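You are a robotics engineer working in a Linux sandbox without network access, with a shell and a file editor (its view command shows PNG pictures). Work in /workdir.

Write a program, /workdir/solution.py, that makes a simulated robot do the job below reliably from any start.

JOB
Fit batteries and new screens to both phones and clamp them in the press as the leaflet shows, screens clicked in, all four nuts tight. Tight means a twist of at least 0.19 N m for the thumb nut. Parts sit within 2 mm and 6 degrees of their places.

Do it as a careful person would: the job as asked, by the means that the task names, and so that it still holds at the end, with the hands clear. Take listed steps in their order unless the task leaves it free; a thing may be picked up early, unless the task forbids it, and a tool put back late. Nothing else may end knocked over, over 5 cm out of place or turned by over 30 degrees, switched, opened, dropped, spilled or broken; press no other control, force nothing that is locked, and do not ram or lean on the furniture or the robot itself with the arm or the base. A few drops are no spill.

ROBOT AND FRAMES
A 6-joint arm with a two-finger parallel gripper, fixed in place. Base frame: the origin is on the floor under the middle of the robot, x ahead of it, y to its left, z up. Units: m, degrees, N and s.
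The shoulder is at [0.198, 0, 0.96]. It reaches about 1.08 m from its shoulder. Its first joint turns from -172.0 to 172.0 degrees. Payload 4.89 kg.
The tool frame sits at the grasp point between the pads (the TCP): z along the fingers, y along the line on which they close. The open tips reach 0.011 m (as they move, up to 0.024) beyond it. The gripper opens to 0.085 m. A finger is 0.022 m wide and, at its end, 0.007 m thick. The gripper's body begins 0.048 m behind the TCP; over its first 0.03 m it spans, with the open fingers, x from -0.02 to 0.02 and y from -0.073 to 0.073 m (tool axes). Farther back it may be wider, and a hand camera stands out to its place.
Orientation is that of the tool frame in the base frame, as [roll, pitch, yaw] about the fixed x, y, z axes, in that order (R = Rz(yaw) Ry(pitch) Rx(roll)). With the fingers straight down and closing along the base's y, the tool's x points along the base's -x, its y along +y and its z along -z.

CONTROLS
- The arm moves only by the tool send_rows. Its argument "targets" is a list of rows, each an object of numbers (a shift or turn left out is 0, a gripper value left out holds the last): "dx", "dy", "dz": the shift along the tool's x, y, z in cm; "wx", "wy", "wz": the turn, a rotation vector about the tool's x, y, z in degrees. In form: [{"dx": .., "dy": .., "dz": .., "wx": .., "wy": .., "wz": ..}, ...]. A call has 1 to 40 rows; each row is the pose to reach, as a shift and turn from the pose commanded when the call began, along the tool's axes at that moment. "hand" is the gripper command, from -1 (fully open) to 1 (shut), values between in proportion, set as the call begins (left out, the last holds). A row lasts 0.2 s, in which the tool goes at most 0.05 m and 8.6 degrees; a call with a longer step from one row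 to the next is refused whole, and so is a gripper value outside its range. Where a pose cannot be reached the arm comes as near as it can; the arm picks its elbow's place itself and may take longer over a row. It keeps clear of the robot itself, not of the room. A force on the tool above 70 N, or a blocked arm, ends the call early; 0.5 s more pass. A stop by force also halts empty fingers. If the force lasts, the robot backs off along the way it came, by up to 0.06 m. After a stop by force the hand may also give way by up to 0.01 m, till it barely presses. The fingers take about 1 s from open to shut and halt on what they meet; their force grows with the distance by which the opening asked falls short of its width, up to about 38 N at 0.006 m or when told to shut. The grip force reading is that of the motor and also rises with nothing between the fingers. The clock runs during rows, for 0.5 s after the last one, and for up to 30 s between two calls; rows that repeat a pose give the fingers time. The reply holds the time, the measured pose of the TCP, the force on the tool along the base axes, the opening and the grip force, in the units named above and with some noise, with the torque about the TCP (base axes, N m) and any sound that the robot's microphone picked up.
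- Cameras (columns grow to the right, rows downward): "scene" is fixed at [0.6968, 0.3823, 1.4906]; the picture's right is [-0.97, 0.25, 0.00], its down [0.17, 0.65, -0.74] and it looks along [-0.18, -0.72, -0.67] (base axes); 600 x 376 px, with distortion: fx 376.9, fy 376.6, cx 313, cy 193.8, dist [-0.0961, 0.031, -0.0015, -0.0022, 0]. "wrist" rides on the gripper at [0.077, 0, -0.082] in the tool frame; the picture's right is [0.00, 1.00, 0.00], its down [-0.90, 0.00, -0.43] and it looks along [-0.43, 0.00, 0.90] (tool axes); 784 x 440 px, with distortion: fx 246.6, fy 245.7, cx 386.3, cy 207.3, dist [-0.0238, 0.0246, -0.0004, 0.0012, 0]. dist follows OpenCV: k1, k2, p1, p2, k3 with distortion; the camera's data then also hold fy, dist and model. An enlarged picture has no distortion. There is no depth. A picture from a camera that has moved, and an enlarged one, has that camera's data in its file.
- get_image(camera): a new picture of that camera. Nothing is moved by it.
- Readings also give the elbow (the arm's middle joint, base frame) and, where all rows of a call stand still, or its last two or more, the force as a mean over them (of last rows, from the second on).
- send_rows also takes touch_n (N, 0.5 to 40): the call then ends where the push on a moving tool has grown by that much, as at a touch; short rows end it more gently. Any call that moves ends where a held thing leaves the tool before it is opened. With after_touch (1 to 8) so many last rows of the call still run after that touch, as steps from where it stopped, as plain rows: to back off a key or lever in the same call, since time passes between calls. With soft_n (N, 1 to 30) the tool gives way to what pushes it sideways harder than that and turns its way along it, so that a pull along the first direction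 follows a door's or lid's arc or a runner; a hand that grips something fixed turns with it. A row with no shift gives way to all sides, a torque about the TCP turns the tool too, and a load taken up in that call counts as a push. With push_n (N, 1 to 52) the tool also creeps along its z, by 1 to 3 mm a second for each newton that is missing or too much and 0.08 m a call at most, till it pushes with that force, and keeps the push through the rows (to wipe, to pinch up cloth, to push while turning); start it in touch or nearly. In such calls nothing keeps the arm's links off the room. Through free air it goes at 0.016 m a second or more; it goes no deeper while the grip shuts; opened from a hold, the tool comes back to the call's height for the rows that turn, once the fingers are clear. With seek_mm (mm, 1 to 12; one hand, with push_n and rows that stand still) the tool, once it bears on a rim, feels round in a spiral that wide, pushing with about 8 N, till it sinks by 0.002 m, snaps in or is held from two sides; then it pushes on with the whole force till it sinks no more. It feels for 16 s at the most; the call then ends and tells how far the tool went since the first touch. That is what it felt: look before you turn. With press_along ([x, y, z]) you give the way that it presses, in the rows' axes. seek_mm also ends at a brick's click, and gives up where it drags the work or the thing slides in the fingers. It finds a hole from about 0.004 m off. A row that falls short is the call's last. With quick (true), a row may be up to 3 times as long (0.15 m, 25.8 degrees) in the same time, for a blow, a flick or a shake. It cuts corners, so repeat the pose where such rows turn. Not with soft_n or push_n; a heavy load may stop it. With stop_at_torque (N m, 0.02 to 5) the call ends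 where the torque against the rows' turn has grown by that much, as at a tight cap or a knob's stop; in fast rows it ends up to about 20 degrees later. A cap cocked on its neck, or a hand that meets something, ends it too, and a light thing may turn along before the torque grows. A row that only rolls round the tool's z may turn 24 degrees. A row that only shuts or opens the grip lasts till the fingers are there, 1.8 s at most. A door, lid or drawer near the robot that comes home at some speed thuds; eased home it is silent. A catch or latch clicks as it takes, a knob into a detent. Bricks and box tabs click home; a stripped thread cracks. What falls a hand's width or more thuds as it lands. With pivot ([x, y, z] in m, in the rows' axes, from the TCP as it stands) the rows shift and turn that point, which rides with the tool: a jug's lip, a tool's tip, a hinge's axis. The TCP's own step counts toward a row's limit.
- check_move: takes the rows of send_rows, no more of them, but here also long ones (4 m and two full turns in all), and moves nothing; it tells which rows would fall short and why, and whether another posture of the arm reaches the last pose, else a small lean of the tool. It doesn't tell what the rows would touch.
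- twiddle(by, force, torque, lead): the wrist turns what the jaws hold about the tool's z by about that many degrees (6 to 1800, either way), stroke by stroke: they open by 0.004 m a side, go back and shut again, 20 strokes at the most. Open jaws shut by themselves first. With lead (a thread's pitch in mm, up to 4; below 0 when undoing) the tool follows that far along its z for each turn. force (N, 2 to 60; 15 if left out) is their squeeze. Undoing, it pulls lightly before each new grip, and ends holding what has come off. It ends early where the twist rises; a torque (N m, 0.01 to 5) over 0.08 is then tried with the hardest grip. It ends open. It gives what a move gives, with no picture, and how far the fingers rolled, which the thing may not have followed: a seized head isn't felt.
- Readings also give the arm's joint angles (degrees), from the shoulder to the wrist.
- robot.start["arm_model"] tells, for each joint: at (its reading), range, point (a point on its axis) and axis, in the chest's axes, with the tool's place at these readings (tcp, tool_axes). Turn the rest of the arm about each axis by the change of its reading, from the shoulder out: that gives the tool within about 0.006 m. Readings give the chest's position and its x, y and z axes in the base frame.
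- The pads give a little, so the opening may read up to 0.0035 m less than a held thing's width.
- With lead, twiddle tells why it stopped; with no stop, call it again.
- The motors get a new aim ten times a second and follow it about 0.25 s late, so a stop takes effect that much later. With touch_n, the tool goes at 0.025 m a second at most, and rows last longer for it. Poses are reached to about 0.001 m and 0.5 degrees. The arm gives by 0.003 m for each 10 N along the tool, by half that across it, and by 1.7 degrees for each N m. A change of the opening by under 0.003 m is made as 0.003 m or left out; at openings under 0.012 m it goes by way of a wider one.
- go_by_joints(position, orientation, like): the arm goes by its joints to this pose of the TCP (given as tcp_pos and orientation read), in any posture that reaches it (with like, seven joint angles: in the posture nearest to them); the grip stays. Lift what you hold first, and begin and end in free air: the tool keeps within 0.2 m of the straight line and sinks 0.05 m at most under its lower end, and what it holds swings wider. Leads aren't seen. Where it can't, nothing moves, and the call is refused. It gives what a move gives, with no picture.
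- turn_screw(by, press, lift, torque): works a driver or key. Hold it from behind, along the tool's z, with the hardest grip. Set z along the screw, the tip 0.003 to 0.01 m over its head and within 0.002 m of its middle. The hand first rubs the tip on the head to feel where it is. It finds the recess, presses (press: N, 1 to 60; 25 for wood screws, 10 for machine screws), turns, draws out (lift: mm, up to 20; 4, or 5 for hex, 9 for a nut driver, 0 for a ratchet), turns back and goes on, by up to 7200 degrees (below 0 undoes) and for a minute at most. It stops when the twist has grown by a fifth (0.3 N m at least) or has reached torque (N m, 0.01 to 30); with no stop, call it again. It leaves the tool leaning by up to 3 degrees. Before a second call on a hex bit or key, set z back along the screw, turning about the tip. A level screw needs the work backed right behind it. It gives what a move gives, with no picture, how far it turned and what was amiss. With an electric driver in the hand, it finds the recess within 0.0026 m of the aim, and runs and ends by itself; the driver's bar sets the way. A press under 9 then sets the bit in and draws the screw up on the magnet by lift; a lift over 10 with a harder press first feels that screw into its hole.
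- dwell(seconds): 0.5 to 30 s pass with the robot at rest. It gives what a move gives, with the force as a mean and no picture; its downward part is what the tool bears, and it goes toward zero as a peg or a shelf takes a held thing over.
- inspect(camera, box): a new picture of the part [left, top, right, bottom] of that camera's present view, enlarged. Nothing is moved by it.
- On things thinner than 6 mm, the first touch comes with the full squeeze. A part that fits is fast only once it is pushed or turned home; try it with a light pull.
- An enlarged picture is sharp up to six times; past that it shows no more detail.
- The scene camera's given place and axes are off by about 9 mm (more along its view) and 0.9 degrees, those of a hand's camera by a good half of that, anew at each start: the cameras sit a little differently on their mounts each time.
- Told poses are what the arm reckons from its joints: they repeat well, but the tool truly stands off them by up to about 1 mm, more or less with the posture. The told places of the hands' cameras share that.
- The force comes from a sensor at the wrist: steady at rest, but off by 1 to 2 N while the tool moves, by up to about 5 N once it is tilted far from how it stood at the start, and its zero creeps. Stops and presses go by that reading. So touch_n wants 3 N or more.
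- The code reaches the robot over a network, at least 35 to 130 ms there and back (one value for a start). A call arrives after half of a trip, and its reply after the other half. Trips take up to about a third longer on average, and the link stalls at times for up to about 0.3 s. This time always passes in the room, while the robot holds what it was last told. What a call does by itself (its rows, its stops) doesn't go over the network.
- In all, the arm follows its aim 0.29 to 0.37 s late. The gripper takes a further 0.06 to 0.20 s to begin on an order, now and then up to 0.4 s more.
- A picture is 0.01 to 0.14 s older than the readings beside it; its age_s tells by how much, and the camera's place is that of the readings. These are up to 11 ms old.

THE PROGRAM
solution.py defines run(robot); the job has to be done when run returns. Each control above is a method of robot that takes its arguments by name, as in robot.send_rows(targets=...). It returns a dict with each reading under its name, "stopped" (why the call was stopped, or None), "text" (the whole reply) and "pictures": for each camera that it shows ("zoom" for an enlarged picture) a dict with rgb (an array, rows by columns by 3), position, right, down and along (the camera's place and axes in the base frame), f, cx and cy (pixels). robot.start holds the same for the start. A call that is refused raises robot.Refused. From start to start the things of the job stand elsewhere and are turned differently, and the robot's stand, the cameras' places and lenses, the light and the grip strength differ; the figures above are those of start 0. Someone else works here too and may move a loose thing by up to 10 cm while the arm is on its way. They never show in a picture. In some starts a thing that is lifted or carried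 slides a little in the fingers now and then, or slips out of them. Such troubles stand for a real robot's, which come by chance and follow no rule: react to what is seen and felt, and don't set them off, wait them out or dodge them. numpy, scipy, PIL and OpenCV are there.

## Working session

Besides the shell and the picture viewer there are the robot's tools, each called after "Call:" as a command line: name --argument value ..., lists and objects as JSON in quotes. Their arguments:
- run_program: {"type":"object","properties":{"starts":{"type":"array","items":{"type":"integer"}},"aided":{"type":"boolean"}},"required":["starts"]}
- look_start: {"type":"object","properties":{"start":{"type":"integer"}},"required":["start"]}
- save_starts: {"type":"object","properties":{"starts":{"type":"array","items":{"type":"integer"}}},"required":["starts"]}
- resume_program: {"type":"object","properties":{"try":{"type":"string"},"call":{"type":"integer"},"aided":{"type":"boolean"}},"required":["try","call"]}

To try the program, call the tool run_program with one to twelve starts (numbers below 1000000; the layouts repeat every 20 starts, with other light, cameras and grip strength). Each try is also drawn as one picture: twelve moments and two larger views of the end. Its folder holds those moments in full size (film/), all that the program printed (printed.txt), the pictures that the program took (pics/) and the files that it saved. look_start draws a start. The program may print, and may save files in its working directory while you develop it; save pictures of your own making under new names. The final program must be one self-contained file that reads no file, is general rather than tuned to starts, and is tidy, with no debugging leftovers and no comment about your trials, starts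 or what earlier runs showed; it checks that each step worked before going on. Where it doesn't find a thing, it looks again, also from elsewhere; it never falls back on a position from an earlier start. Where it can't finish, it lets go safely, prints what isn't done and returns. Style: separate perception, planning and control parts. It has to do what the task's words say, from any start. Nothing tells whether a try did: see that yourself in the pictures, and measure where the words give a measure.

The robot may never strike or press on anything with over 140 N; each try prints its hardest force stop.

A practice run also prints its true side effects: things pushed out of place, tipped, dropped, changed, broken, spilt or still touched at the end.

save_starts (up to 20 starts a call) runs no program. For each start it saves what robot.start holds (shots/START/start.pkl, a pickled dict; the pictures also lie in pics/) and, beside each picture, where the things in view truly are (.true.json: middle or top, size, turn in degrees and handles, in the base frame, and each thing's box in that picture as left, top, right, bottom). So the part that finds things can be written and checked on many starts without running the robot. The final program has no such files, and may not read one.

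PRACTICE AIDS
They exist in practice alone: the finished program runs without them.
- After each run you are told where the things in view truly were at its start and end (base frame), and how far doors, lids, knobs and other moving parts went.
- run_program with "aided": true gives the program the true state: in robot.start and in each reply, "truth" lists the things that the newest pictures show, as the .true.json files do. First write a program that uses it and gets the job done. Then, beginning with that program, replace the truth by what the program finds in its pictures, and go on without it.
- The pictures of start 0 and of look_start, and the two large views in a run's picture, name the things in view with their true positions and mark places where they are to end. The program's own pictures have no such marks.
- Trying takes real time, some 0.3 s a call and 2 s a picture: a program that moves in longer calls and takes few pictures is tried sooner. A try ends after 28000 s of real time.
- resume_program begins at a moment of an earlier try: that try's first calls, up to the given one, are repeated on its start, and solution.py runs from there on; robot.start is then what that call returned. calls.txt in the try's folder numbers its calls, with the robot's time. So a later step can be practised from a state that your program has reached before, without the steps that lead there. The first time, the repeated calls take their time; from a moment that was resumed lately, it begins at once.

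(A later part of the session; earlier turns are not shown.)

```bash
cd /workdir && wc -l src/*.py && cat src/a_geometry.py src/b_models.py
```

```text
   96 src/a_geometry.py
  296 src/b_models.py
  388 src/c_perception.py
  324 src/d_planning.py
  336 src/e_control.py
  281 src/f_job.py
 1721 total
"""Fit batteries and new screens to two phones and clamp them in the screen press.

Lengths are in millimetres and angles in degrees, except in the calls to the robot.
The frame of a part has its origin in the middle of the underside, x across, y towards the
phone's top end and z up. The frame of the press lies in the middle of its upper face, with
the gold bay at -x.
"""
from dataclasses import dataclass
from itertools import product, takewhile
from typing import Callable

import cv2
import numpy as np
from scipy.ndimage import gaussian_filter1d
from scipy.optimize import least_squares
from scipy.spatial.transform import Rotation


class Trouble(Exception):
    """A step could not be done."""


# ======================================================================================
# Geometry
# ======================================================================================

def turn(axis, angle):
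    return Rotation.from_euler(axis, angle, degrees=True).as_matrix()


def wrap(angle):
    return (angle + 180.0) % 360.0 - 180.0


def length(vector):
    return float(np.linalg.norm(vector))


def unit(vector):
    return np.asarray(vector, float) / max(length(vector), 1e-9)


class Pose:
    """A rigid placement. `pose @ other` chains two poses, `pose @ points` maps points."""

    def __init__(self, p=(0.0, 0.0, 0.0), R=np.eye(3)):
        self.p, self.R = np.array(p, float), np.array(R, float)

    @staticmethod
    def level(p, yaw=0.0):
        return Pose(p, turn("z", yaw))

    @staticmethod
    def from_twist(twist):
        """From a shift and a rotation vector."""
        return Pose(twist[:3], cv2.Rodrigues(np.radians(np.array(twist[3:6], float)))[0])

    def twist(self):
        return np.r_[self.p, Rotation.from_matrix(self.R).as_rotvec(degrees=True)]

    def __matmul__(self, other):
        if isinstance(other, Pose):
            return Pose(self.p + self.R @ other.p, self.R @ other.R)
        return np.asarray(other, float) @ self.R.T + self.p

    def inverse(self):
        return Pose(-self.R.T @ self.p, self.R.T)

    def raised(self, height):
        return self.shifted((0.0, 0.0, height))

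    def shifted(self, shift):
        return Pose(self.p + shift, self.R)

    def at_height(self, z):
        return self.raised(z - self.p[2])

    @property
    def yaw(self):
        return float(np.degrees(np.arctan2(self.R[1, 0], self.R[0, 0])))

    @property
    def tilt(self):
        """The angle between the z axis and the vertical line."""
        return float(np.degrees(np.arccos(min(1.0, abs(self.R[2, 2])))))


def pointing_down(heading, lean=0.0):
    """The tool's orientation with the camera's side towards `heading`."""
    return turn("z", heading) @ np.diag([1.0, -1.0, -1.0]) @ turn("y", lean)


def box_corners(xs, ys, zs):
    return np.array([(x, y, z) for x in xs for y in ys for z in zs], float)


# ======================================================================================
# What the gripper, the press and the parts are like
# ======================================================================================

BENCH_HEIGHT = 750.0    # a first guess only: the height of the press is measured
FULL_GAP, SHUT = 85.3, 0.5


def tip_reach(gap):
    """How far the fingertips stand out beyond the TCP."""
    return float(np.interp(gap, [0, 17.1, 25.2, 34.5, 42.3, 51.3, 59.2, 68.4, FULL_GAP],
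                           [24.1, 24.2, 23.8, 23.0, 22.1, 20.6, 19.0, 16.8, 11.0]))


def finger_hulls(gap):
    """Convex bodies in the tool's frame that enclose the fingers and their links."""
    inner, tip = gap / 2, tip_reach(gap)
    pad = box_corners((-12, 12), (inner - 0.5, inner + 9), (tip - 39, tip + 1))
    back = np.r_[box_corners((-9, 9), (inner + 5, inner + 11), [tip - 10]),
                 box_corners((-15, 15), (inner + 2, inner + 26), [tip - 42])]
    links = np.r_[box_corners((-21, 21), (inner + 1, inner + 32), [tip - 36]), box_corners((-21, 21), (4, 75), [-75])]
    palm = box_corners((-40, 40), (-40, 40), (-75, -62))
    return [hull * (1, side, 1) for hull in (pad, back, links) for side in (-1, 1)] + [palm]


def finger_points(gap):
    """Points in the tool's frame on the ends and the backs of the fingers."""
    profile = [(0.7, 0), (4, 0), (7, 0), (9, 10), (14, 22), (21, 33)]
    return np.array([(x, side * (gap / 2 + out), tip_reach(gap) - up)
                     for x in np.linspace(-11, 11, 7) for side in (-1, 1) for out, up in profile])


def hand_spheres(gap):
    """Rows of x, y, z and radius in the tool's frame that enclose the hand above its fingers, and the wrist."""
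    links = [(0, side * y, z, radius) for side in (-1, 1)
             for y, z, radius in ((gap / 2 + 14, tip_reach(gap) - 46, 18), (gap / 4 + 31, -62, 21))]
    return np.array(links + [(0, 0, -100, 45), (0, 0, -145, 48), (0, 0, -195, 50), (0, 0, -241, 62), (77, 0, -92, 30)])


@dataclass(frozen=True)
class Edges:
    """Points along the edges of a shape."""
    points: np.ndarray
    normals: np.ndarray     # level, and pointing off the face that the edge bounds
    walls: np.ndarray       # the height of the wall that drops from each point
    tints: np.ndarray       # the colour that fades across the edge; zero where any change counts
    bulges: np.ndarray      # for points on the axis of a cylinder along y: how far towards +x its side shows

    def __add__(self, other):
        return Edges(*(np.concatenate(pair) for pair in zip(vars(self).values(), vars(other).values())))

    def seen_from(self, eye):
        return self.points + np.outer(self.bulges, unit(np.cross((0, 1, 0), eye - self.points.mean(axis=0))))


ANY, LIGHT, DARK = (0, 0, 0), (0.33, 0.33, 0.33), (-0.33, -0.33, -0.33)
YELLOW, BLUE, RED = (0.5, 0.2, -0.7), (-0.7, 0, 0.7), (0.7, -0.7, 0)


def edges_of(points, normals, tint, wall=0.0, bulge=0.0):
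    count = len(points)
    return Edges(np.array(points, float), np.array(normals, float), np.full(count, wall),
                 np.tile(np.array(tint, float), (count, 1)), np.full(count, bulge))


def outline(width, extent, radius, centre, tint, wall=0.0):
    """The edge of a rectangle with rounded corners, with as many points on each side."""
    points, normals = [], []
    for quarter in range(4):
        out, side = (width / 2, extent / 2) if quarter % 2 == 0 else (extent / 2, width / 2)
        straight = [(out, y, 0) for y in np.linspace(radius - side, side - radius, 41)[1::2]]
        arc = [turn("z", angle)[:, 0] for angle in (22.5, 45, 67.5) if radius > 2]
        corner = [(out - radius, side - radius, 0) + radius * normal for normal in arc]
        points += [turn("z", 90 * quarter) @ point + centre for point in straight + corner]
        normals += [turn("z", 90 * quarter) @ normal for normal in [(1, 0, 0)] * len(straight) + arc]
    return edges_of(points, normals, tint, wall)


def ring(diameter, centre, count=24):
    return np.array([turn("z", 360 * k / count)[:, 0] for k in range(count)]) * diameter / 2 + centre


def disc(diameter, height, tint, wall):
    return edges_of(ring(diameter, (0, 0, height), 42), ring(2, 0, 42), tint, wall)


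def hole(diameter, centre, tint, wall=0.0):
    return edges_of(ring(diameter, centre), -ring(2, 0), tint, wall)


def barrel(diameter, ys, height):
    """The sides of a cylinder that lies along y."""
    left, right = (edges_of([(0, y, height) for y in ys], [(side, 0, 0)] * len(ys), YELLOW, bulge=side * diameter / 2)
                   for side in (-1, 1))
    return left + right


def barrel_end(diameter, y, height, tint):
    """The upper arc of the end of a cylinder that lies along y."""
    arc = [turn("y", angle) @ (0, y, diameter / 2) + (0, 0, height) for angle in np.linspace(-50, 50, 10)]
    return edges_of(arc, [(0, np.sign(y), 0)] * len(arc), tint)


def slab(size, radius, tint):
    return outline(size[0], size[1], radius, (0, 0, size[2]), tint, wall=size[2])


def patch(xs, ys, z, count=5):
    """Points spread over a rectangle."""
    return box_corners(np.linspace(*xs, count), np.linspace(*ys, count), [z])


BAY_OFFSET, STUD_OFFSET, STUD_HEIGHT = 52.0, 78.0, 33.5
BAYS = (-BAY_OFFSET, BAY_OFFSET)
STUDS = [(bay, end) for bay in BAYS for end in (-STUD_OFFSET, STUD_OFFSET)]
PRESS_SIZE, THREAD_PITCH = (215.0, 199.0), 1.0
GUIDES = (((29.4, 32.4), (38, 52), (0, 6)), ((7, 21), (62.4, 65.4), (0, 6)))        # in each quarter of a bay
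RIB_LEVEL, BOARD_LEVEL, MAT_LEVEL = -1.0, -9.0, -14.0       # what parts rest on, from the press's upper face
BENCH_FRONT, BENCH_BACK, BENCH_END = -245.0, 440.0, 630.0
NEIGHBOUR = (-570.0, 50.0)      # the corner of the next workplace
LEAFLET_WIDTH, LEAFLET_HEIGHT, LEAFLET_SLOPE = 420.0, 297.0, 60.0
LEAFLET = outline(LEAFLET_WIDTH, LEAFLET_HEIGHT, 0, (0, LEAFLET_HEIGHT / 2, 0), LIGHT)
LABELS = outline(44, 100, 4, (-BAY_OFFSET, 0, 0), YELLOW) + outline(44, 100, 4, (BAY_OFFSET, 0, 0), BLUE)


# Each of these tests takes a function that gives the colours at points in the part's frame.

def excess(colours, first, second):
    """How far one channel outweighs another in each colour, from -1 to 1."""
    return (colours[..., first] - colours[..., second]) / (colours[..., first] + colours[..., second] + 10)


def balance(colours, first, second):
    return float(np.median(excess(colours, first, second)))


def brightness(colours):
    return float(np.median(colours.mean(axis=1))) + 5


def is_grey(colours):
    """Grey things take on some of the green of the mat."""
    return abs(balance(colours, 0, 2)) < 0.2 and -0.3 < balance(colours, 0, 1) < 0.17


def body_test(warm):
    def test(colours_at):
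        floor = colours_at(patch((-22, 22), (-40, 25), 1))
        rim = balance(colours_at(outline(56.4, 122.4, 7.2, (0, 0, 7), ANY).points), 0, 2) - balance(floor, 0, 2)
        board = colours_at(np.r_[patch((-20, 20), (34.5, 37), 4), patch((8, 20), (36, 43), 4)])
        return (rim if warm else -rim) > 0.06 and balance(board, 1, 0) - balance(floor, 1, 0) > 0.04
    return test


def screen_test(white):
    def test(colours_at):
        display = np.percentile(colours_at(patch((-20, 20), (-45, 40), 2, 7)).mean(axis=1), 25) + 5
        bezel = brightness(colours_at(patch((-20, 20), (50, 52), 2)))
        slot = brightness(colours_at(patch((-5, 5), (54.8, 55.2), 2)))
        sides = brightness(colours_at(outline(54.5, 114, 0, (0, 0, 2), ANY).points))
        if white:
            return min(bezel, sides) > 2.2 * display and slot < 1.15 * bezel
        return display < 70 and sides < 2.2 * display and slot > 1.35 * bezel
    return test


def battery_test(colours_at):
    ends = [(colours_at(patch((-11, 11), (25.5 * end, 28.5 * end), 4, 12)),
             colours_at(patch((-13, 13), (31.5 * end, 33 * end), 4))) for end in (-1, 1)]
    return all(letters.mean() + 5 > 1.06 * brightness(blank) and is_grey(blank) for letters, blank in ends)


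def pad_test(colours_at):
    return balance(colours_at(patch((-22, 22), (-52, 52), 5)), 0, 1) > 0.3


def plate_test(colours_at):
    face = colours_at(patch((-22, 22), (-60, 60), 8))
    return is_grey(face) and brightness(face) > 80


def washer_test(colours_at):
    face = colours_at(ring(12.5, (0, 0, 2)))
    roughness = np.median(abs(np.diff(face.mean(axis=1), append=face[0].mean())))
    return is_grey(face) and roughness < 0.05 * brightness(face)


def brass_test(points):
    def test(colours_at):
        face = colours_at(points)
        return balance(face, 0, 2) > 0.08 and balance(face, 1, 2) > 0.08 and -0.15 < balance(face, 0, 1) < 0.25
    return test


@dataclass(frozen=True, eq=False)
class Part:
    name: str
    size: tuple             # width between the fingers, length and height
    edges: Edges
    test: Callable          # tells the part, and which way round it lies, by its colours
    symmetry: int           # the turn after which it is the same again; 0 for a round part
    tips: float             # the height of the fingertips over its underside in a full grasp
    squeeze: float = 4.0    # by how much the opening asked falls short of its width
    bite: float = 0.0       # how far the fingertips must pass its middle, lest they ride over it

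    @property
    def is_slab(self):
        return self.size[1] > 2 * self.size[0]

    @property
    def freedom(self):
        """Which of the three shifts and the three turns change its look."""
        return np.array([1, 1, 1, 1, not self.edges.bulges.any(), self.symmetry > 0])

    @property
    def face(self):
        """The middle of the edges by which it is known."""
        return Pose((0, 0, self.edges.points[:, 2].mean()))

    def corners(self, margin=0.0):
        x, y = self.size[0] / 2 + margin, self.size[1] / 2 + margin
        return box_corners((-x, x), (-y, y), (0, self.size[2]))


BODY_SIZE, SCREEN_SIZE, BATTERY_SIZE = (58, 124, 7), (58, 124, 2), (34, 72, 4)
PAD_SIZE, PLATE_SIZE, NUT_SIZE = (54, 118, 5), (56, 180, 8), (25.6, 25.6, 15)
GOLD_BODY = Part("gold phone body", BODY_SIZE, slab(BODY_SIZE, 8, YELLOW), body_test(True), 360, -3.0)
BLUE_BODY = Part("blue phone body", BODY_SIZE, slab(BODY_SIZE, 8, BLUE), body_test(False), 360, -3.0)
BATTERY = Part("battery", BATTERY_SIZE, slab(BATTERY_SIZE, 1, ANY), battery_test, 180, -3.0)
WHITE_SCREEN = Part("white screen", SCREEN_SIZE, slab(SCREEN_SIZE, 8, ANY) + outline(51, 101.6, 0, (0, -2.5, 2), DARK),
                    screen_test(True), 360, -5.0)
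BLACK_SCREEN = Part("black screen", SCREEN_SIZE, slab(SCREEN_SIZE, 8, ANY), screen_test(False), 360, -5.0)
PAD = Part("pad", PAD_SIZE, slab(PAD_SIZE, 6, RED), pad_test, 180, -4.0)
PLATE = Part("plate", PLATE_SIZE, slab(PLATE_SIZE, 6.5, ANY) + hole(7, (0, STUD_OFFSET, 8), ANY)
             + hole(7, (0, -STUD_OFFSET, 8), ANY), plate_test, 180, -4.0, squeeze=8.0)
WASHER = Part("washer", (18, 18, 2), disc(18, 2, ANY, 2) + hole(6.8, (0, 0, 2), ANY, 2),
              washer_test, 0, -5.0, squeeze=9.0, bite=2.8)
NUT = Part("nut", NUT_SIZE, disc(25.6, 15, ANY, 10) + hole(6.6, (0, 0, 15), LIGHT),
           brass_test(ring(17, (0, 0, 15))), 0, 1.0, squeeze=8.0)
SCREENS = (WHITE_SCREEN, BLACK_SCREEN)
PARTS = (GOLD_BODY, BLUE_BODY, BATTERY, WHITE_SCREEN, BLACK_SCREEN, PAD, PLATE, WASHER, NUT)

# A nut that has fallen may show its collar, or lie on its side with the collar towards -y.
UPTURNED_NUT = Part("upturned nut", NUT_SIZE, disc(25.6, 10, ANY, 10) + hole(6.6, (0, 0, 15), LIGHT),
                    brass_test(ring(20, (0, 0, 10))), 0, 0.5, squeeze=8.0)
LYING_NUT = Part("lying nut", (25.6, 20, 25.4),
                 barrel(25.5, np.linspace(-4, 4, 9), 12.7) + barrel_end(25.5, 5, 12.7, ANY) + barrel_end(25.5, -5, 12.7, ANY)
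                 + barrel(14, np.linspace(-9, -6.5, 5), 12.7) + barrel_end(14, -10, 12.7, YELLOW),
                 brass_test(patch((-8, 8), (-4, 4), 23)), 360, 7.0, squeeze=8.0)
SHAPES = {part: (part,) for part in PARTS} | {NUT: (NUT, UPTURNED_NUT, LYING_NUT)}


@dataclass(frozen=True)
class Step:
    """A part and where it goes: x, y and the height of its underside in the frame of the press."""
    part: Part
    place: tuple
    entry: float        # how high above its place it is lined up
    slack: float        # how far above its place it may be let go
    tolerance: float    # how far off its place it may lie

    def __str__(self):
        end = "" if self.part.is_slab else " at the back" if self.place[1] > 0 else " at the front"
        return f"{self.part.name}{end} in the {'gold' if self.place[0] < 0 else 'blue'} bay"

    @property
    def on_stud(self):
        return self.part in (PLATE, WASHER, NUT)

    @property
    def may_catch(self):
        """Whether the part goes into a close fit, where it can hang on an edge."""
        return self.part in (GOLD_BODY, BLUE_BODY, BATTERY, PLATE)

    @property
    def probe(self):
        """Where the fingertips can feel the part, and the height that they should find there."""
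        x, y, z = self.place
        if self.part is WASHER:
            return (x, y - 15.5 * np.sign(y)), z + 1.6
        return (x, y), z + (1.4 if self.part.size is BODY_SIZE else self.part.size[2])


STEPS = ([Step(body, (bay, 0, 0), 12, 12, 1.4) for body, bay in zip((GOLD_BODY, BLUE_BODY), BAYS)]
         + [Step(BATTERY, (bay, -9, 1.5), 11, 11, 1.4) for bay in BAYS]
         + [Step(screen, (bay, 0, 7.3), 9, 9, 1.1) for screen, bay in zip(SCREENS, BAYS)]
         + [Step(PAD, (bay, 0, 8.2), 8, 8, 1.2) for bay in BAYS]
         + [Step(PLATE, (bay, 0, 13.2), 24, 6.5, 1.6) for bay in BAYS]
         + [Step(WASHER, (*stud, 21.2), 17, 9.5, 1.6) for stud in STUDS]
         + [Step(NUT, (*stud, 29.1), 8, 2.4, 1.4) for stud in STUDS])
NUT_SEAT = 23.0                 # the height of the underside of a tight nut
FACET = 360 / 14                # of a nut's rim
TIGHTENING_TORQUE = 0.25        # N m, at which a turn is stopped
PROOF_TORQUE = 0.21             # N m, that a tight nut bears at rest
```

```bash
cd /workdir && cat src/c_perception.py
```

```text
# ======================================================================================
# Perception
# ======================================================================================

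def picture_pose(picture):
    axes = np.stack([picture["right"], picture["down"], picture["along"]], axis=1)
    u, _, vt = np.linalg.svd(axes)
    return Pose(1000 * np.array(picture["position"]), u @ vt)


def sample(image, pixels):
    """The image's values at an array of (column, row) places with at least two dimensions."""
    return cv2.remap(image, pixels.astype(np.float32), None, cv2.INTER_LINEAR, borderMode=cv2.BORDER_REPLICATE)


class View:
    """An undistorted picture and the camera that took it.

    `error` is what the told camera data lack: a twist of the mount, a shift of the picture's
    centre and a change of the focal length, the last two in hundredths of the focal length.
    """

    def __init__(self, picture, error=np.zeros(9), tool=None, gap=FULL_GAP):
        self.picture, self.tool = picture, tool
        self.rgb = picture["rgb"].astype(np.float32)
        self.told = picture_pose(picture)
        self.correct(error)
        self.clear = np.zeros(self.rgb.shape[:2], np.uint8)
        self.clear[2:-2, 2:-2] = 1
        if tool is not None:
            self.clear = self.without([tool @ hull for hull in finger_hulls(gap)])

    def correct(self, error):
        f = self.picture["f"]
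        self.pose = self.told @ Pose.from_twist(error)
        self.centre = np.array([self.picture["cx"], self.picture["cy"]]) - 0.5 + f * error[6:8] / 100
        self.f = f * (1 + error[8] / 100)

    def project(self, points):
        seen = (points - self.pose.p) @ self.pose.R
        return self.centre + self.f * seen[..., :2] / np.maximum(seen[..., 2:], 1.0)

    def on_level(self, pixels, z):
        """Where the rays through these pixels meet the level z."""
        rays = np.c_[(pixels - self.centre) / self.f, np.ones(len(pixels))] @ self.pose.R.T
        return self.pose.p + rays * ((z - self.pose.p[2]) / np.minimum(rays[:, 2:], -0.05))

    def scale_at(self, point):
        """Pixels for each millimetre."""
        return self.f / max(1.0, (point - self.pose.p) @ self.pose.R[:, 2])

    def without(self, hulls):
        """The mask of the clear pixels that these convex bodies don't cover."""
        mask = self.clear.copy()
        for hull in hulls:
            cv2.fillConvexPoly(mask, cv2.convexHull(self.project(hull).round().clip(-1e4, 1e4).astype(np.int32)), 0)
        return mask

    def shows(self, pixels, mask=None):
        places = pixels.astype(np.float32).reshape(-1, pixels.shape[-2], 2)
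        return cv2.remap(self.clear if mask is None else mask, places, None, cv2.INTER_NEAREST).reshape(pixels.shape[:-1]) > 0

    def colours(self, points):
        """The colours at those of the points that are in sight."""
        pixels = self.project(points)
        return sample(self.rgb, pixels[None])[0][self.shows(pixels)]


class Matches:
    """The edges of a picture that lie within `reach` millimetres of a shape's edges."""
    STEP, BLUR, FAINTEST = 0.33, 1.0, 1.2

    def __init__(self, view, edges, pose, reach):
        points = edges.seen_from(pose.inverse() @ view.pose.p)
        top, normals = pose @ points, edges.normals @ pose.R.T
        pixels = view.project(top)
        along = view.project(top + 0.1 * np.cross(pose.R[:, 2], normals)) - pixels
        along /= np.linalg.norm(along, axis=1, keepdims=True) + 1e-9
        across = along[:, ::-1] * (1, -1)
        across *= np.sign(np.sum((view.project(top + 0.1 * normals) - pixels) * across, axis=1, keepdims=True))
        feet = points - np.outer(edges.walls, (0, 0, 1))
        wall = np.maximum(0, np.sum((view.project(pose @ feet) - pixels) * across, axis=1))
        self.scale = view.scale_at(pose.p)
        reach = max(1.5, reach * self.scale)

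        offsets = np.arange(-reach - 2, min(wall.max(), 60) + reach + 2, self.STEP)
        lines = pixels[:, None] + across[:, None] * offsets[:, None]
        profiles = [sample(view.rgb, lines + k * along[:, None]) for k in (-2, -1, 0, 1, 2)]
        slope = gaussian_filter1d(np.mean(profiles, axis=0), self.BLUR / self.STEP, axis=1, order=1) / self.STEP
        skew = gaussian_filter1d(np.tensordot([-0.2, -0.1, 0, 0.1, 0.2], profiles, 1), self.BLUR / self.STEP, axis=1)
        strength = np.where(edges.tints.any(axis=1, keepdims=True),
                            -np.einsum("nsc,nc->ns", slope, edges.tints), np.sqrt(np.mean(slope ** 2, axis=2)))
        miss = np.minimum(abs(offsets), abs(offsets - wall[:, None]))
        peak = (strength >= np.roll(strength, 1, axis=1)) & (strength > np.roll(strength, -1, axis=1))
        peak &= (strength > self.FAINTEST) & (miss <= reach) & view.shows(lines)
        peak &= np.linalg.norm(skew, axis=2) < 0.5 * np.linalg.norm(slope, axis=2)
        merit = peak * np.sqrt(abs(strength)) * np.exp(-(miss / reach) ** 2)
        rows, best = np.arange(len(top)), merit.argmax(axis=1).clip(1, len(offsets) - 2)
        before, at, after = (strength[rows, best + k] for k in (-1, 0, 1))
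        offset = offsets[best] + self.STEP * (before - after) / (2 * np.minimum(before - 2 * at + after, -1e-6))

        self.in_sight = view.shows(pixels + 2 * across) & view.shows(pixels - 2 * across)
        self.found = found = self.in_sight & (merit[rows, best] > 0)
        on_foot = abs(offset - wall) < abs(offset)
        self.view, self.across = view, across[found]
        self.points = np.where(on_foot[:, None], feet, points)[found]
        self.pixels = (pixels + across * offset[:, None])[found]
        self.weights = np.sqrt(at[found] / (at[found] + 5.0))

    def misses(self, pose):
        """By how many pixels the shape at this pose misses each edge."""
        return np.sum((self.view.project(pose @ self.points) - self.pixels) * self.across, axis=1)

    def agreement(self, pose):
        """The share of the shape's edges in sight that the picture confirms."""
        confirmed = np.sum(abs(self.misses(pose)) < max(0.8, 0.35 * self.scale))
        return confirmed / max(self.in_sight.sum(), 0.5 * len(self.in_sight))


def fit(views, edges, guess, doubt, reaches=(4.0, 2.0, 1.0, 0.5)):
    """The pose that lays the edges on the pictures best, and how well the pictures agree.

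    `doubt` is the spread of the guess: three shifts and three turns in the shape's own axes.
    """
    doubt, twist = np.maximum(doubt, 0.001), np.zeros(6)
    for reach in reaches:
        matches = [Matches(view, edges, guess @ Pose.from_twist(twist), reach) for view in views]
        weights = np.concatenate([match.weights / max(0.4, 0.25 * reach * match.scale) for match in matches])

        def residuals(x):
            pose = guess @ Pose.from_twist(x)
            return np.r_[softened(np.concatenate([match.misses(pose) for match in matches]) * weights), x / doubt]

        twist = least_squares(residuals, twist, method="lm", xtol=1e-4, ftol=1e-4).x
    pose = guess @ Pose.from_twist(twist)
    return pose, float(np.mean([match.agreement(pose) for match in matches]))


def softened(misses):
    """Residuals whose squares grow only linearly for outliers."""
    return misses / np.sqrt(np.hypot(1, misses))


class EdgeMap:
    """A picture laid flat on the level z round a point, as edge strengths in eight directions."""
    DIRECTIONS = 8

    def __init__(self, view, centre, radius, cell):
        self.cell, count = cell, int(radius / cell)
        self.corner = np.array(centre, float) - (count * cell, count * cell, 0)
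        rows, columns = np.mgrid[:2 * count + 1, :2 * count + 1]
        pixels = view.project(self.corner + cell * np.dstack([columns, rows, 0 * rows]))
        flat = sample(cv2.GaussianBlur(view.rgb, (0, 0), max(0.5, 0.5 * cell * view.scale_at(centre))), pixels)
        self.clear = view.shows(pixels)
        dx, dy = (cv2.Sobel(np.sqrt(flat + 10), cv2.CV_32F, *order) / 8 for order in ((1, 0), (0, 1)))
        xx, yy, xy = np.mean(dx * dx, axis=2), np.mean(dy * dy, axis=2), np.mean(dx * dy, axis=2)
        size, double_angle = np.hypot(xx - yy, 2 * xy) ** 0.5, np.arctan2(2 * xy, xx - yy)
        strength = size ** 2 / (size ** 2 + 0.2 ** 2) * (cv2.erode(self.clear.astype(np.uint8), None) > 0)
        self.layers = []
        for direction in range(self.DIRECTIONS):
            layer = strength * np.maximum(0, np.cos(double_angle - 2 * np.pi * direction / self.DIRECTIONS)) ** 2
            self.layers.append((255 * (0.5 * layer + 0.5 * cv2.dilate(layer, None))).astype(np.uint8))

    def candidates(self, edges, yaws, count):
        """The level poses (at the map's height) where the edges find most support, best first."""
        pick = np.linspace(0, len(edges.points) - 1, min(72, len(edges.points))).astype(int)
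        points, normals = edges.seen_from((0, 0, 1000))[pick] / self.cell, edges.normals[pick]
        pad = int(np.linalg.norm(points[:, :2], axis=1).max()) + 2
        layers, size = [np.pad(layer, pad).astype(np.uint16) for layer in self.layers], len(self.clear)
        best, best_yaw = np.zeros((size, size), np.uint16), np.zeros((size, size))
        for yaw in yaws:
            shifts = (points @ turn("z", yaw).T).round().astype(int) + pad
            angles = np.degrees(np.arctan2(normals[:, 1], normals[:, 0])) + yaw
            total = np.zeros_like(best)
            for (x, y, _), direction in zip(shifts, np.round(angles / 180 * self.DIRECTIONS).astype(int)):
                total += layers[direction % self.DIRECTIONS][y:y + size, x:x + size]
            best_yaw[total > best] = yaw
            best = np.maximum(best, total)
        rows, columns = np.nonzero((best == cv2.dilate(best, np.ones((7, 7)))) & self.clear & (best > 50 * len(pick)))
        order = np.argsort(-best[rows, columns].astype(int))[:count]
        return [Pose.level(self.corner + self.cell * np.array([x, y, 0]), best_yaw[y, x])
                for y, x in zip(rows[order], columns[order])]


class Camera:
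    """The wrist camera."""

    def __init__(self, robot, arm):
        self.robot, self.arm = robot, arm
        self.full = robot.start["pictures"]["wrist"]
        self.told_mount = arm.pose.inverse() @ picture_pose(self.full)
        self.error = np.zeros(9)

    @property
    def mount(self):
        return self.told_mount @ Pose.from_twist(self.error)

    def stand_to_see(self, target, heading, lean, slant, distance):
        """The tool pose from which the line of sight to a point is `slant` off the tool's axis."""
        R = pointing_down(heading, lean)
        return Pose(target - R @ (self.mount.p + turn("y", -slant) @ (0, 0, distance)), R)

    def shoot(self, points=None):
        """Take a picture, enlarged so that it just holds the points."""
        size = np.array(self.full["rgb"].shape[1::-1], float)
        low, high = np.zeros(2), size
        if points is not None:
            seen = (self.arm.pose @ self.mount).inverse() @ points
            pixels = (self.full["cx"], self.full["cy"]) + self.full["f"] * seen[:, :2] / np.maximum(seen[:, 2:], 1.0)
            low, high = pixels.min(axis=0).clip(0, size), pixels.max(axis=0).clip(0, size)
            half = size / 2 * np.clip(((high - low) / size).max(), 1 / 6, 1)
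            middle = ((low + high) / 2).clip(half, size - half)
            low, high = np.maximum(middle - half, 0), np.minimum(middle + half, size)
        picture = self.robot.inspect(camera="wrist", box=[*map(float, low), *map(float, high)])["pictures"]["zoom"]
        return View(picture, self.error, picture_pose(picture) @ self.told_mount.inverse(), self.arm.gap)

    def calibrate(self, matches, guess):
        """Find the camera's error from the labels' edges in several views; return the pose of the press.

        The height of the press is taken from the guess, since upright views cannot tell it from the camera's.
        """
        doubt = np.array([10, 10, 10, 2, 2, 2, 0.5, 0.5, 0.5])

        def press(x):
            return guess @ Pose.level((x[9], x[10], 0), x[11])

        def residuals(x):
            for match in matches:
                match.view.correct(x[:9])
            misses = np.concatenate([match.misses(press(x)) for match in matches]) / 0.5
            return np.r_[softened(misses), x[:9] / doubt]

        x = least_squares(residuals, np.r_[self.error, np.zeros(3)], method="lm").x
        self.error = x[:9]
        return press(x)


def find_mat(robot):
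    """The middle of the green work mat, from the scene camera; None if it shows none."""
    height, width = robot.start["pictures"]["scene"]["rgb"].shape[:2]
    view = View(robot.inspect(camera="scene", box=[0, 0, width, height])["pictures"]["zoom"])
    red, green, blue = cv2.split(view.rgb)
    rows, columns = np.nonzero((green > 1.2 * red) & (green > 1.1 * blue) & (green > 40))
    if len(rows) < 200:
        return None
    return np.median(view.on_level(np.c_[columns, rows], BENCH_HEIGHT), axis=0)


def find_press(view, near, radius):
    """The press, known by the gold and the blue label in its bays; None if the view doesn't show it."""
    for guess in EdgeMap(view, near, radius, 2.5).candidates(LABELS, range(0, 180, 4), 12):
        for half_turn in (0, 180):
            pose, agreement = fit([view], LABELS, guess @ Pose.level((0, 0, 0), half_turn),
                                  (20, 20, 20, 2, 2, 10), reaches=(6, 3, 1.5, 0.7))
            if agreement > 0.7:
                return pose
    return None


def find_leaflet(view, press):
    """The level pose of the middle of the leaflet's foot; None if the view doesn't show it."""
    xs = np.linspace(-LEAFLET_WIDTH / 2, LEAFLET_WIDTH / 2, 40)
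    foot = edges_of([(x, 0, 0) for x in xs] + [(x, 2, 0) for x in xs[[0, -1] * 5]],
                    [(0, -1, 0)] * 40 + [(-1, 0, 0), (1, 0, 0)] * 5, ANY)
    guesses = EdgeMap(view, press @ (0, 220, MAT_LEVEL), 350, 2.0).candidates(foot, press.yaw + np.arange(-45, 45, 1.5), 12)
    fits = [fit([view], LEAFLET, guess @ Pose(R=turn("x", LEAFLET_SLOPE)), (20, 20, 20, 3, 3, 5), (20, 10, 5, 2, 1))
            for guess in guesses]
    pose, agreement = max(fits, key=lambda result: result[1], default=(None, 0))
    return Pose.level(pose.p, pose.yaw) if agreement > 0.6 else None


@dataclass(eq=False)
class Sighting:
    part: Part
    pose: Pose
    agreement: float
    view: View

    @property
    def is_sure(self):
        return self.agreement > 0.85

    def is_at(self, other):
        """Whether both sightings are of the same thing in the same place."""
        alike = any(self.part in shapes and other.part in shapes for shapes in SHAPES.values())
        return alike and length((other.pose.p - self.pose.p)[:2]) < 0.7 * self.part.size[0]


def recognise(views, part, guess, doubt, least=0.72):
    """The part near a guessed pose, or None if the pictures don't bear it out."""
    pose, agreement = fit(views, part.edges, guess, part.freedom * doubt)

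    def colours_at(points):
        colours = views[0].colours(pose @ points)
        return colours if len(colours) else np.full((1, 3), np.nan)

    return Sighting(part, pose, agreement, views[0]) if agreement > least and part.test(colours_at) else None


def on_plane(view, seen, plane):
    """The pose of a part that has been seen, given that it rests on the plane of this pose."""
    x, y, _ = plane.inverse() @ seen.pose.p
    guess = plane @ Pose.level((x, y, 0), (plane.inverse() @ seen.pose).yaw)
    return fit([view], seen.part.edges, guess, seen.part.freedom * (3, 3, 0, 0, 0, 3), reaches=(1.5, 1.0))[0]


def guesses(edge_map, part, yaw, count):
    """Level poses that the part may have, best first. Of poses that are alike, the one nearest `yaw` is told."""
    yaws = yaw + np.arange(-90, 90, 3) if part.symmetry else [yaw]
    return [pose @ Pose.level(-part.face.p, half_turn) for pose in edge_map.candidates(part.edges, yaws, count)
            for half_turn in ((0, 180) if part.symmetry == 360 else (0,))]


def search(view, parts, centre, radius, level, yaw):
    """The parts that lie about level round a point."""
    maps = {rise: EdgeMap(view, (*centre[:2], level + rise), radius, 1.25) for rise in {part.face.p[2] for part in parts}}
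    found = [recognise([view], part, guess, (5, 5, 4, 2, 2, 5), least=0.55) for part in parts
             for guess in guesses(maps[part.face.p[2]], part, yaw, 8 if part.symmetry else 16)]
    return distinct(filter(None, found))


def study(views, shapes, centre, radius, levels, yaw, wanted):
    """The `wanted` part of one of these shapes that two views show best, level or leaning; None if they show none."""
    starts = [(part, guesses(EdgeMap(views[0], (*centre[:2], level + part.face.p[2]), radius, 1.25), part, yaw, 8))
              for part in shapes for level in levels]
    doubt, found = (6, 6, 12, 15, 15, 8), []
    for slope in (0, 15, 30, 45):
        for part, poses in starts:
            directions = range(0, 360, 90 if part.symmetry else 45) if slope else [0]
            for pose, direction in product(poses[:4] if slope else poses, directions):
                leaning = Pose.from_twist(part.freedom * np.r_[0, 0, 0, slope * turn("z", direction)[:, 0]])
                rough = recognise(views[:1], part, pose @ part.face @ leaning @ part.face.inverse(), doubt, least=0.5)
                seen = rough and recognise(views, part, rough.pose, doubt, least=0.66)
                if seen and wanted(seen):
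                    found.append(seen)
        if any(seen.agreement > 0.88 for seen in found):
            break
    best = max(found, key=lambda seen: seen.agreement - 0.001 * seen.pose.tilt - 0.002 * length(seen.pose.p - centre),
               default=None)
    return best and straightened(views, best, yaw)


def straightened(views, seen, yaw):
    """A sighting without the slight tilt that is only noise; a round part that leans gets a level x axis."""
    part, pose = seen.part, seen.pose
    if np.radians(pose.tilt) * part.size[1] < 3.6:
        level = Pose.level(pose.p, pose.yaw if part.symmetry else yaw)
        pose = fit(views, part.edges, level, part.freedom * (3, 3, 3, 0, 0, 3), (2, 1, 0.5))[0]
        pose = Pose.level(pose.p, pose.yaw)
    elif not part.symmetry:
        pose = pose @ Pose.level((0, 0, 0), np.degrees(np.arctan2(-pose.R[2, 0], pose.R[2, 1])))
    return Sighting(part, pose, seen.agreement, seen.view)


def brass_spots(view, level):
    """The places on a level where the view shows brass of about a nut's size."""
    colours = cv2.GaussianBlur(view.rgb, (0, 0), 1.0)
    brass = (excess(colours, 1, 2) > 0.33) & (excess(colours, 0, 2) > 0.3) & (excess(colours, 0, 1) < 0.22)
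    _, _, stats, centres = cv2.connectedComponentsWithStats(cv2.morphologyEx(brass * view.clear, cv2.MORPH_CLOSE, None))
    spots = view.on_level(centres[1:], level)
    return [spot for spot, (_, _, width, height, area) in zip(spots, stats[1:])
            if area > 80 * view.scale_at(spot) ** 2 and max(width, height) < 45 * view.scale_at(spot)]


def ground_levels(view, press, places, hidden):
    """The level at a grid of places in the press's frame, from the colours of the boards and their ribs.

    Places that show neither, or are covered by one of the `hidden` convex bodies, get minus infinity.
    """
    mask = cv2.erode(view.without(hidden), None, iterations=2)
    colours, levels = cv2.GaussianBlur(view.rgb, (0, 0), 1.0), np.full(places.shape[:2], -np.inf)
    for level, least_red, least_blue in ((BOARD_LEVEL, -0.1, -0.17), (RIB_LEVEL, 0.15, -0.1)):
        pixels = view.project(press @ (places + (0, 0, level)))
        seen = sample(colours, pixels)
        match = view.shows(pixels, mask) & (excess(seen, 0, 1) > least_red) & (excess(seen, 2, 1) > least_blue)
        levels[cv2.morphologyEx(match.astype(np.uint8), cv2.MORPH_OPEN, None) > 0] = level
    return levels


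def distinct(sightings):
    """Of several sightings of the same thing, keep the best."""
    kept = []
    for seen in sorted(sightings, key=lambda seen: -seen.agreement):
        if not any(seen.is_at(other) for other in kept):
            kept.append(seen)
    return kept
```

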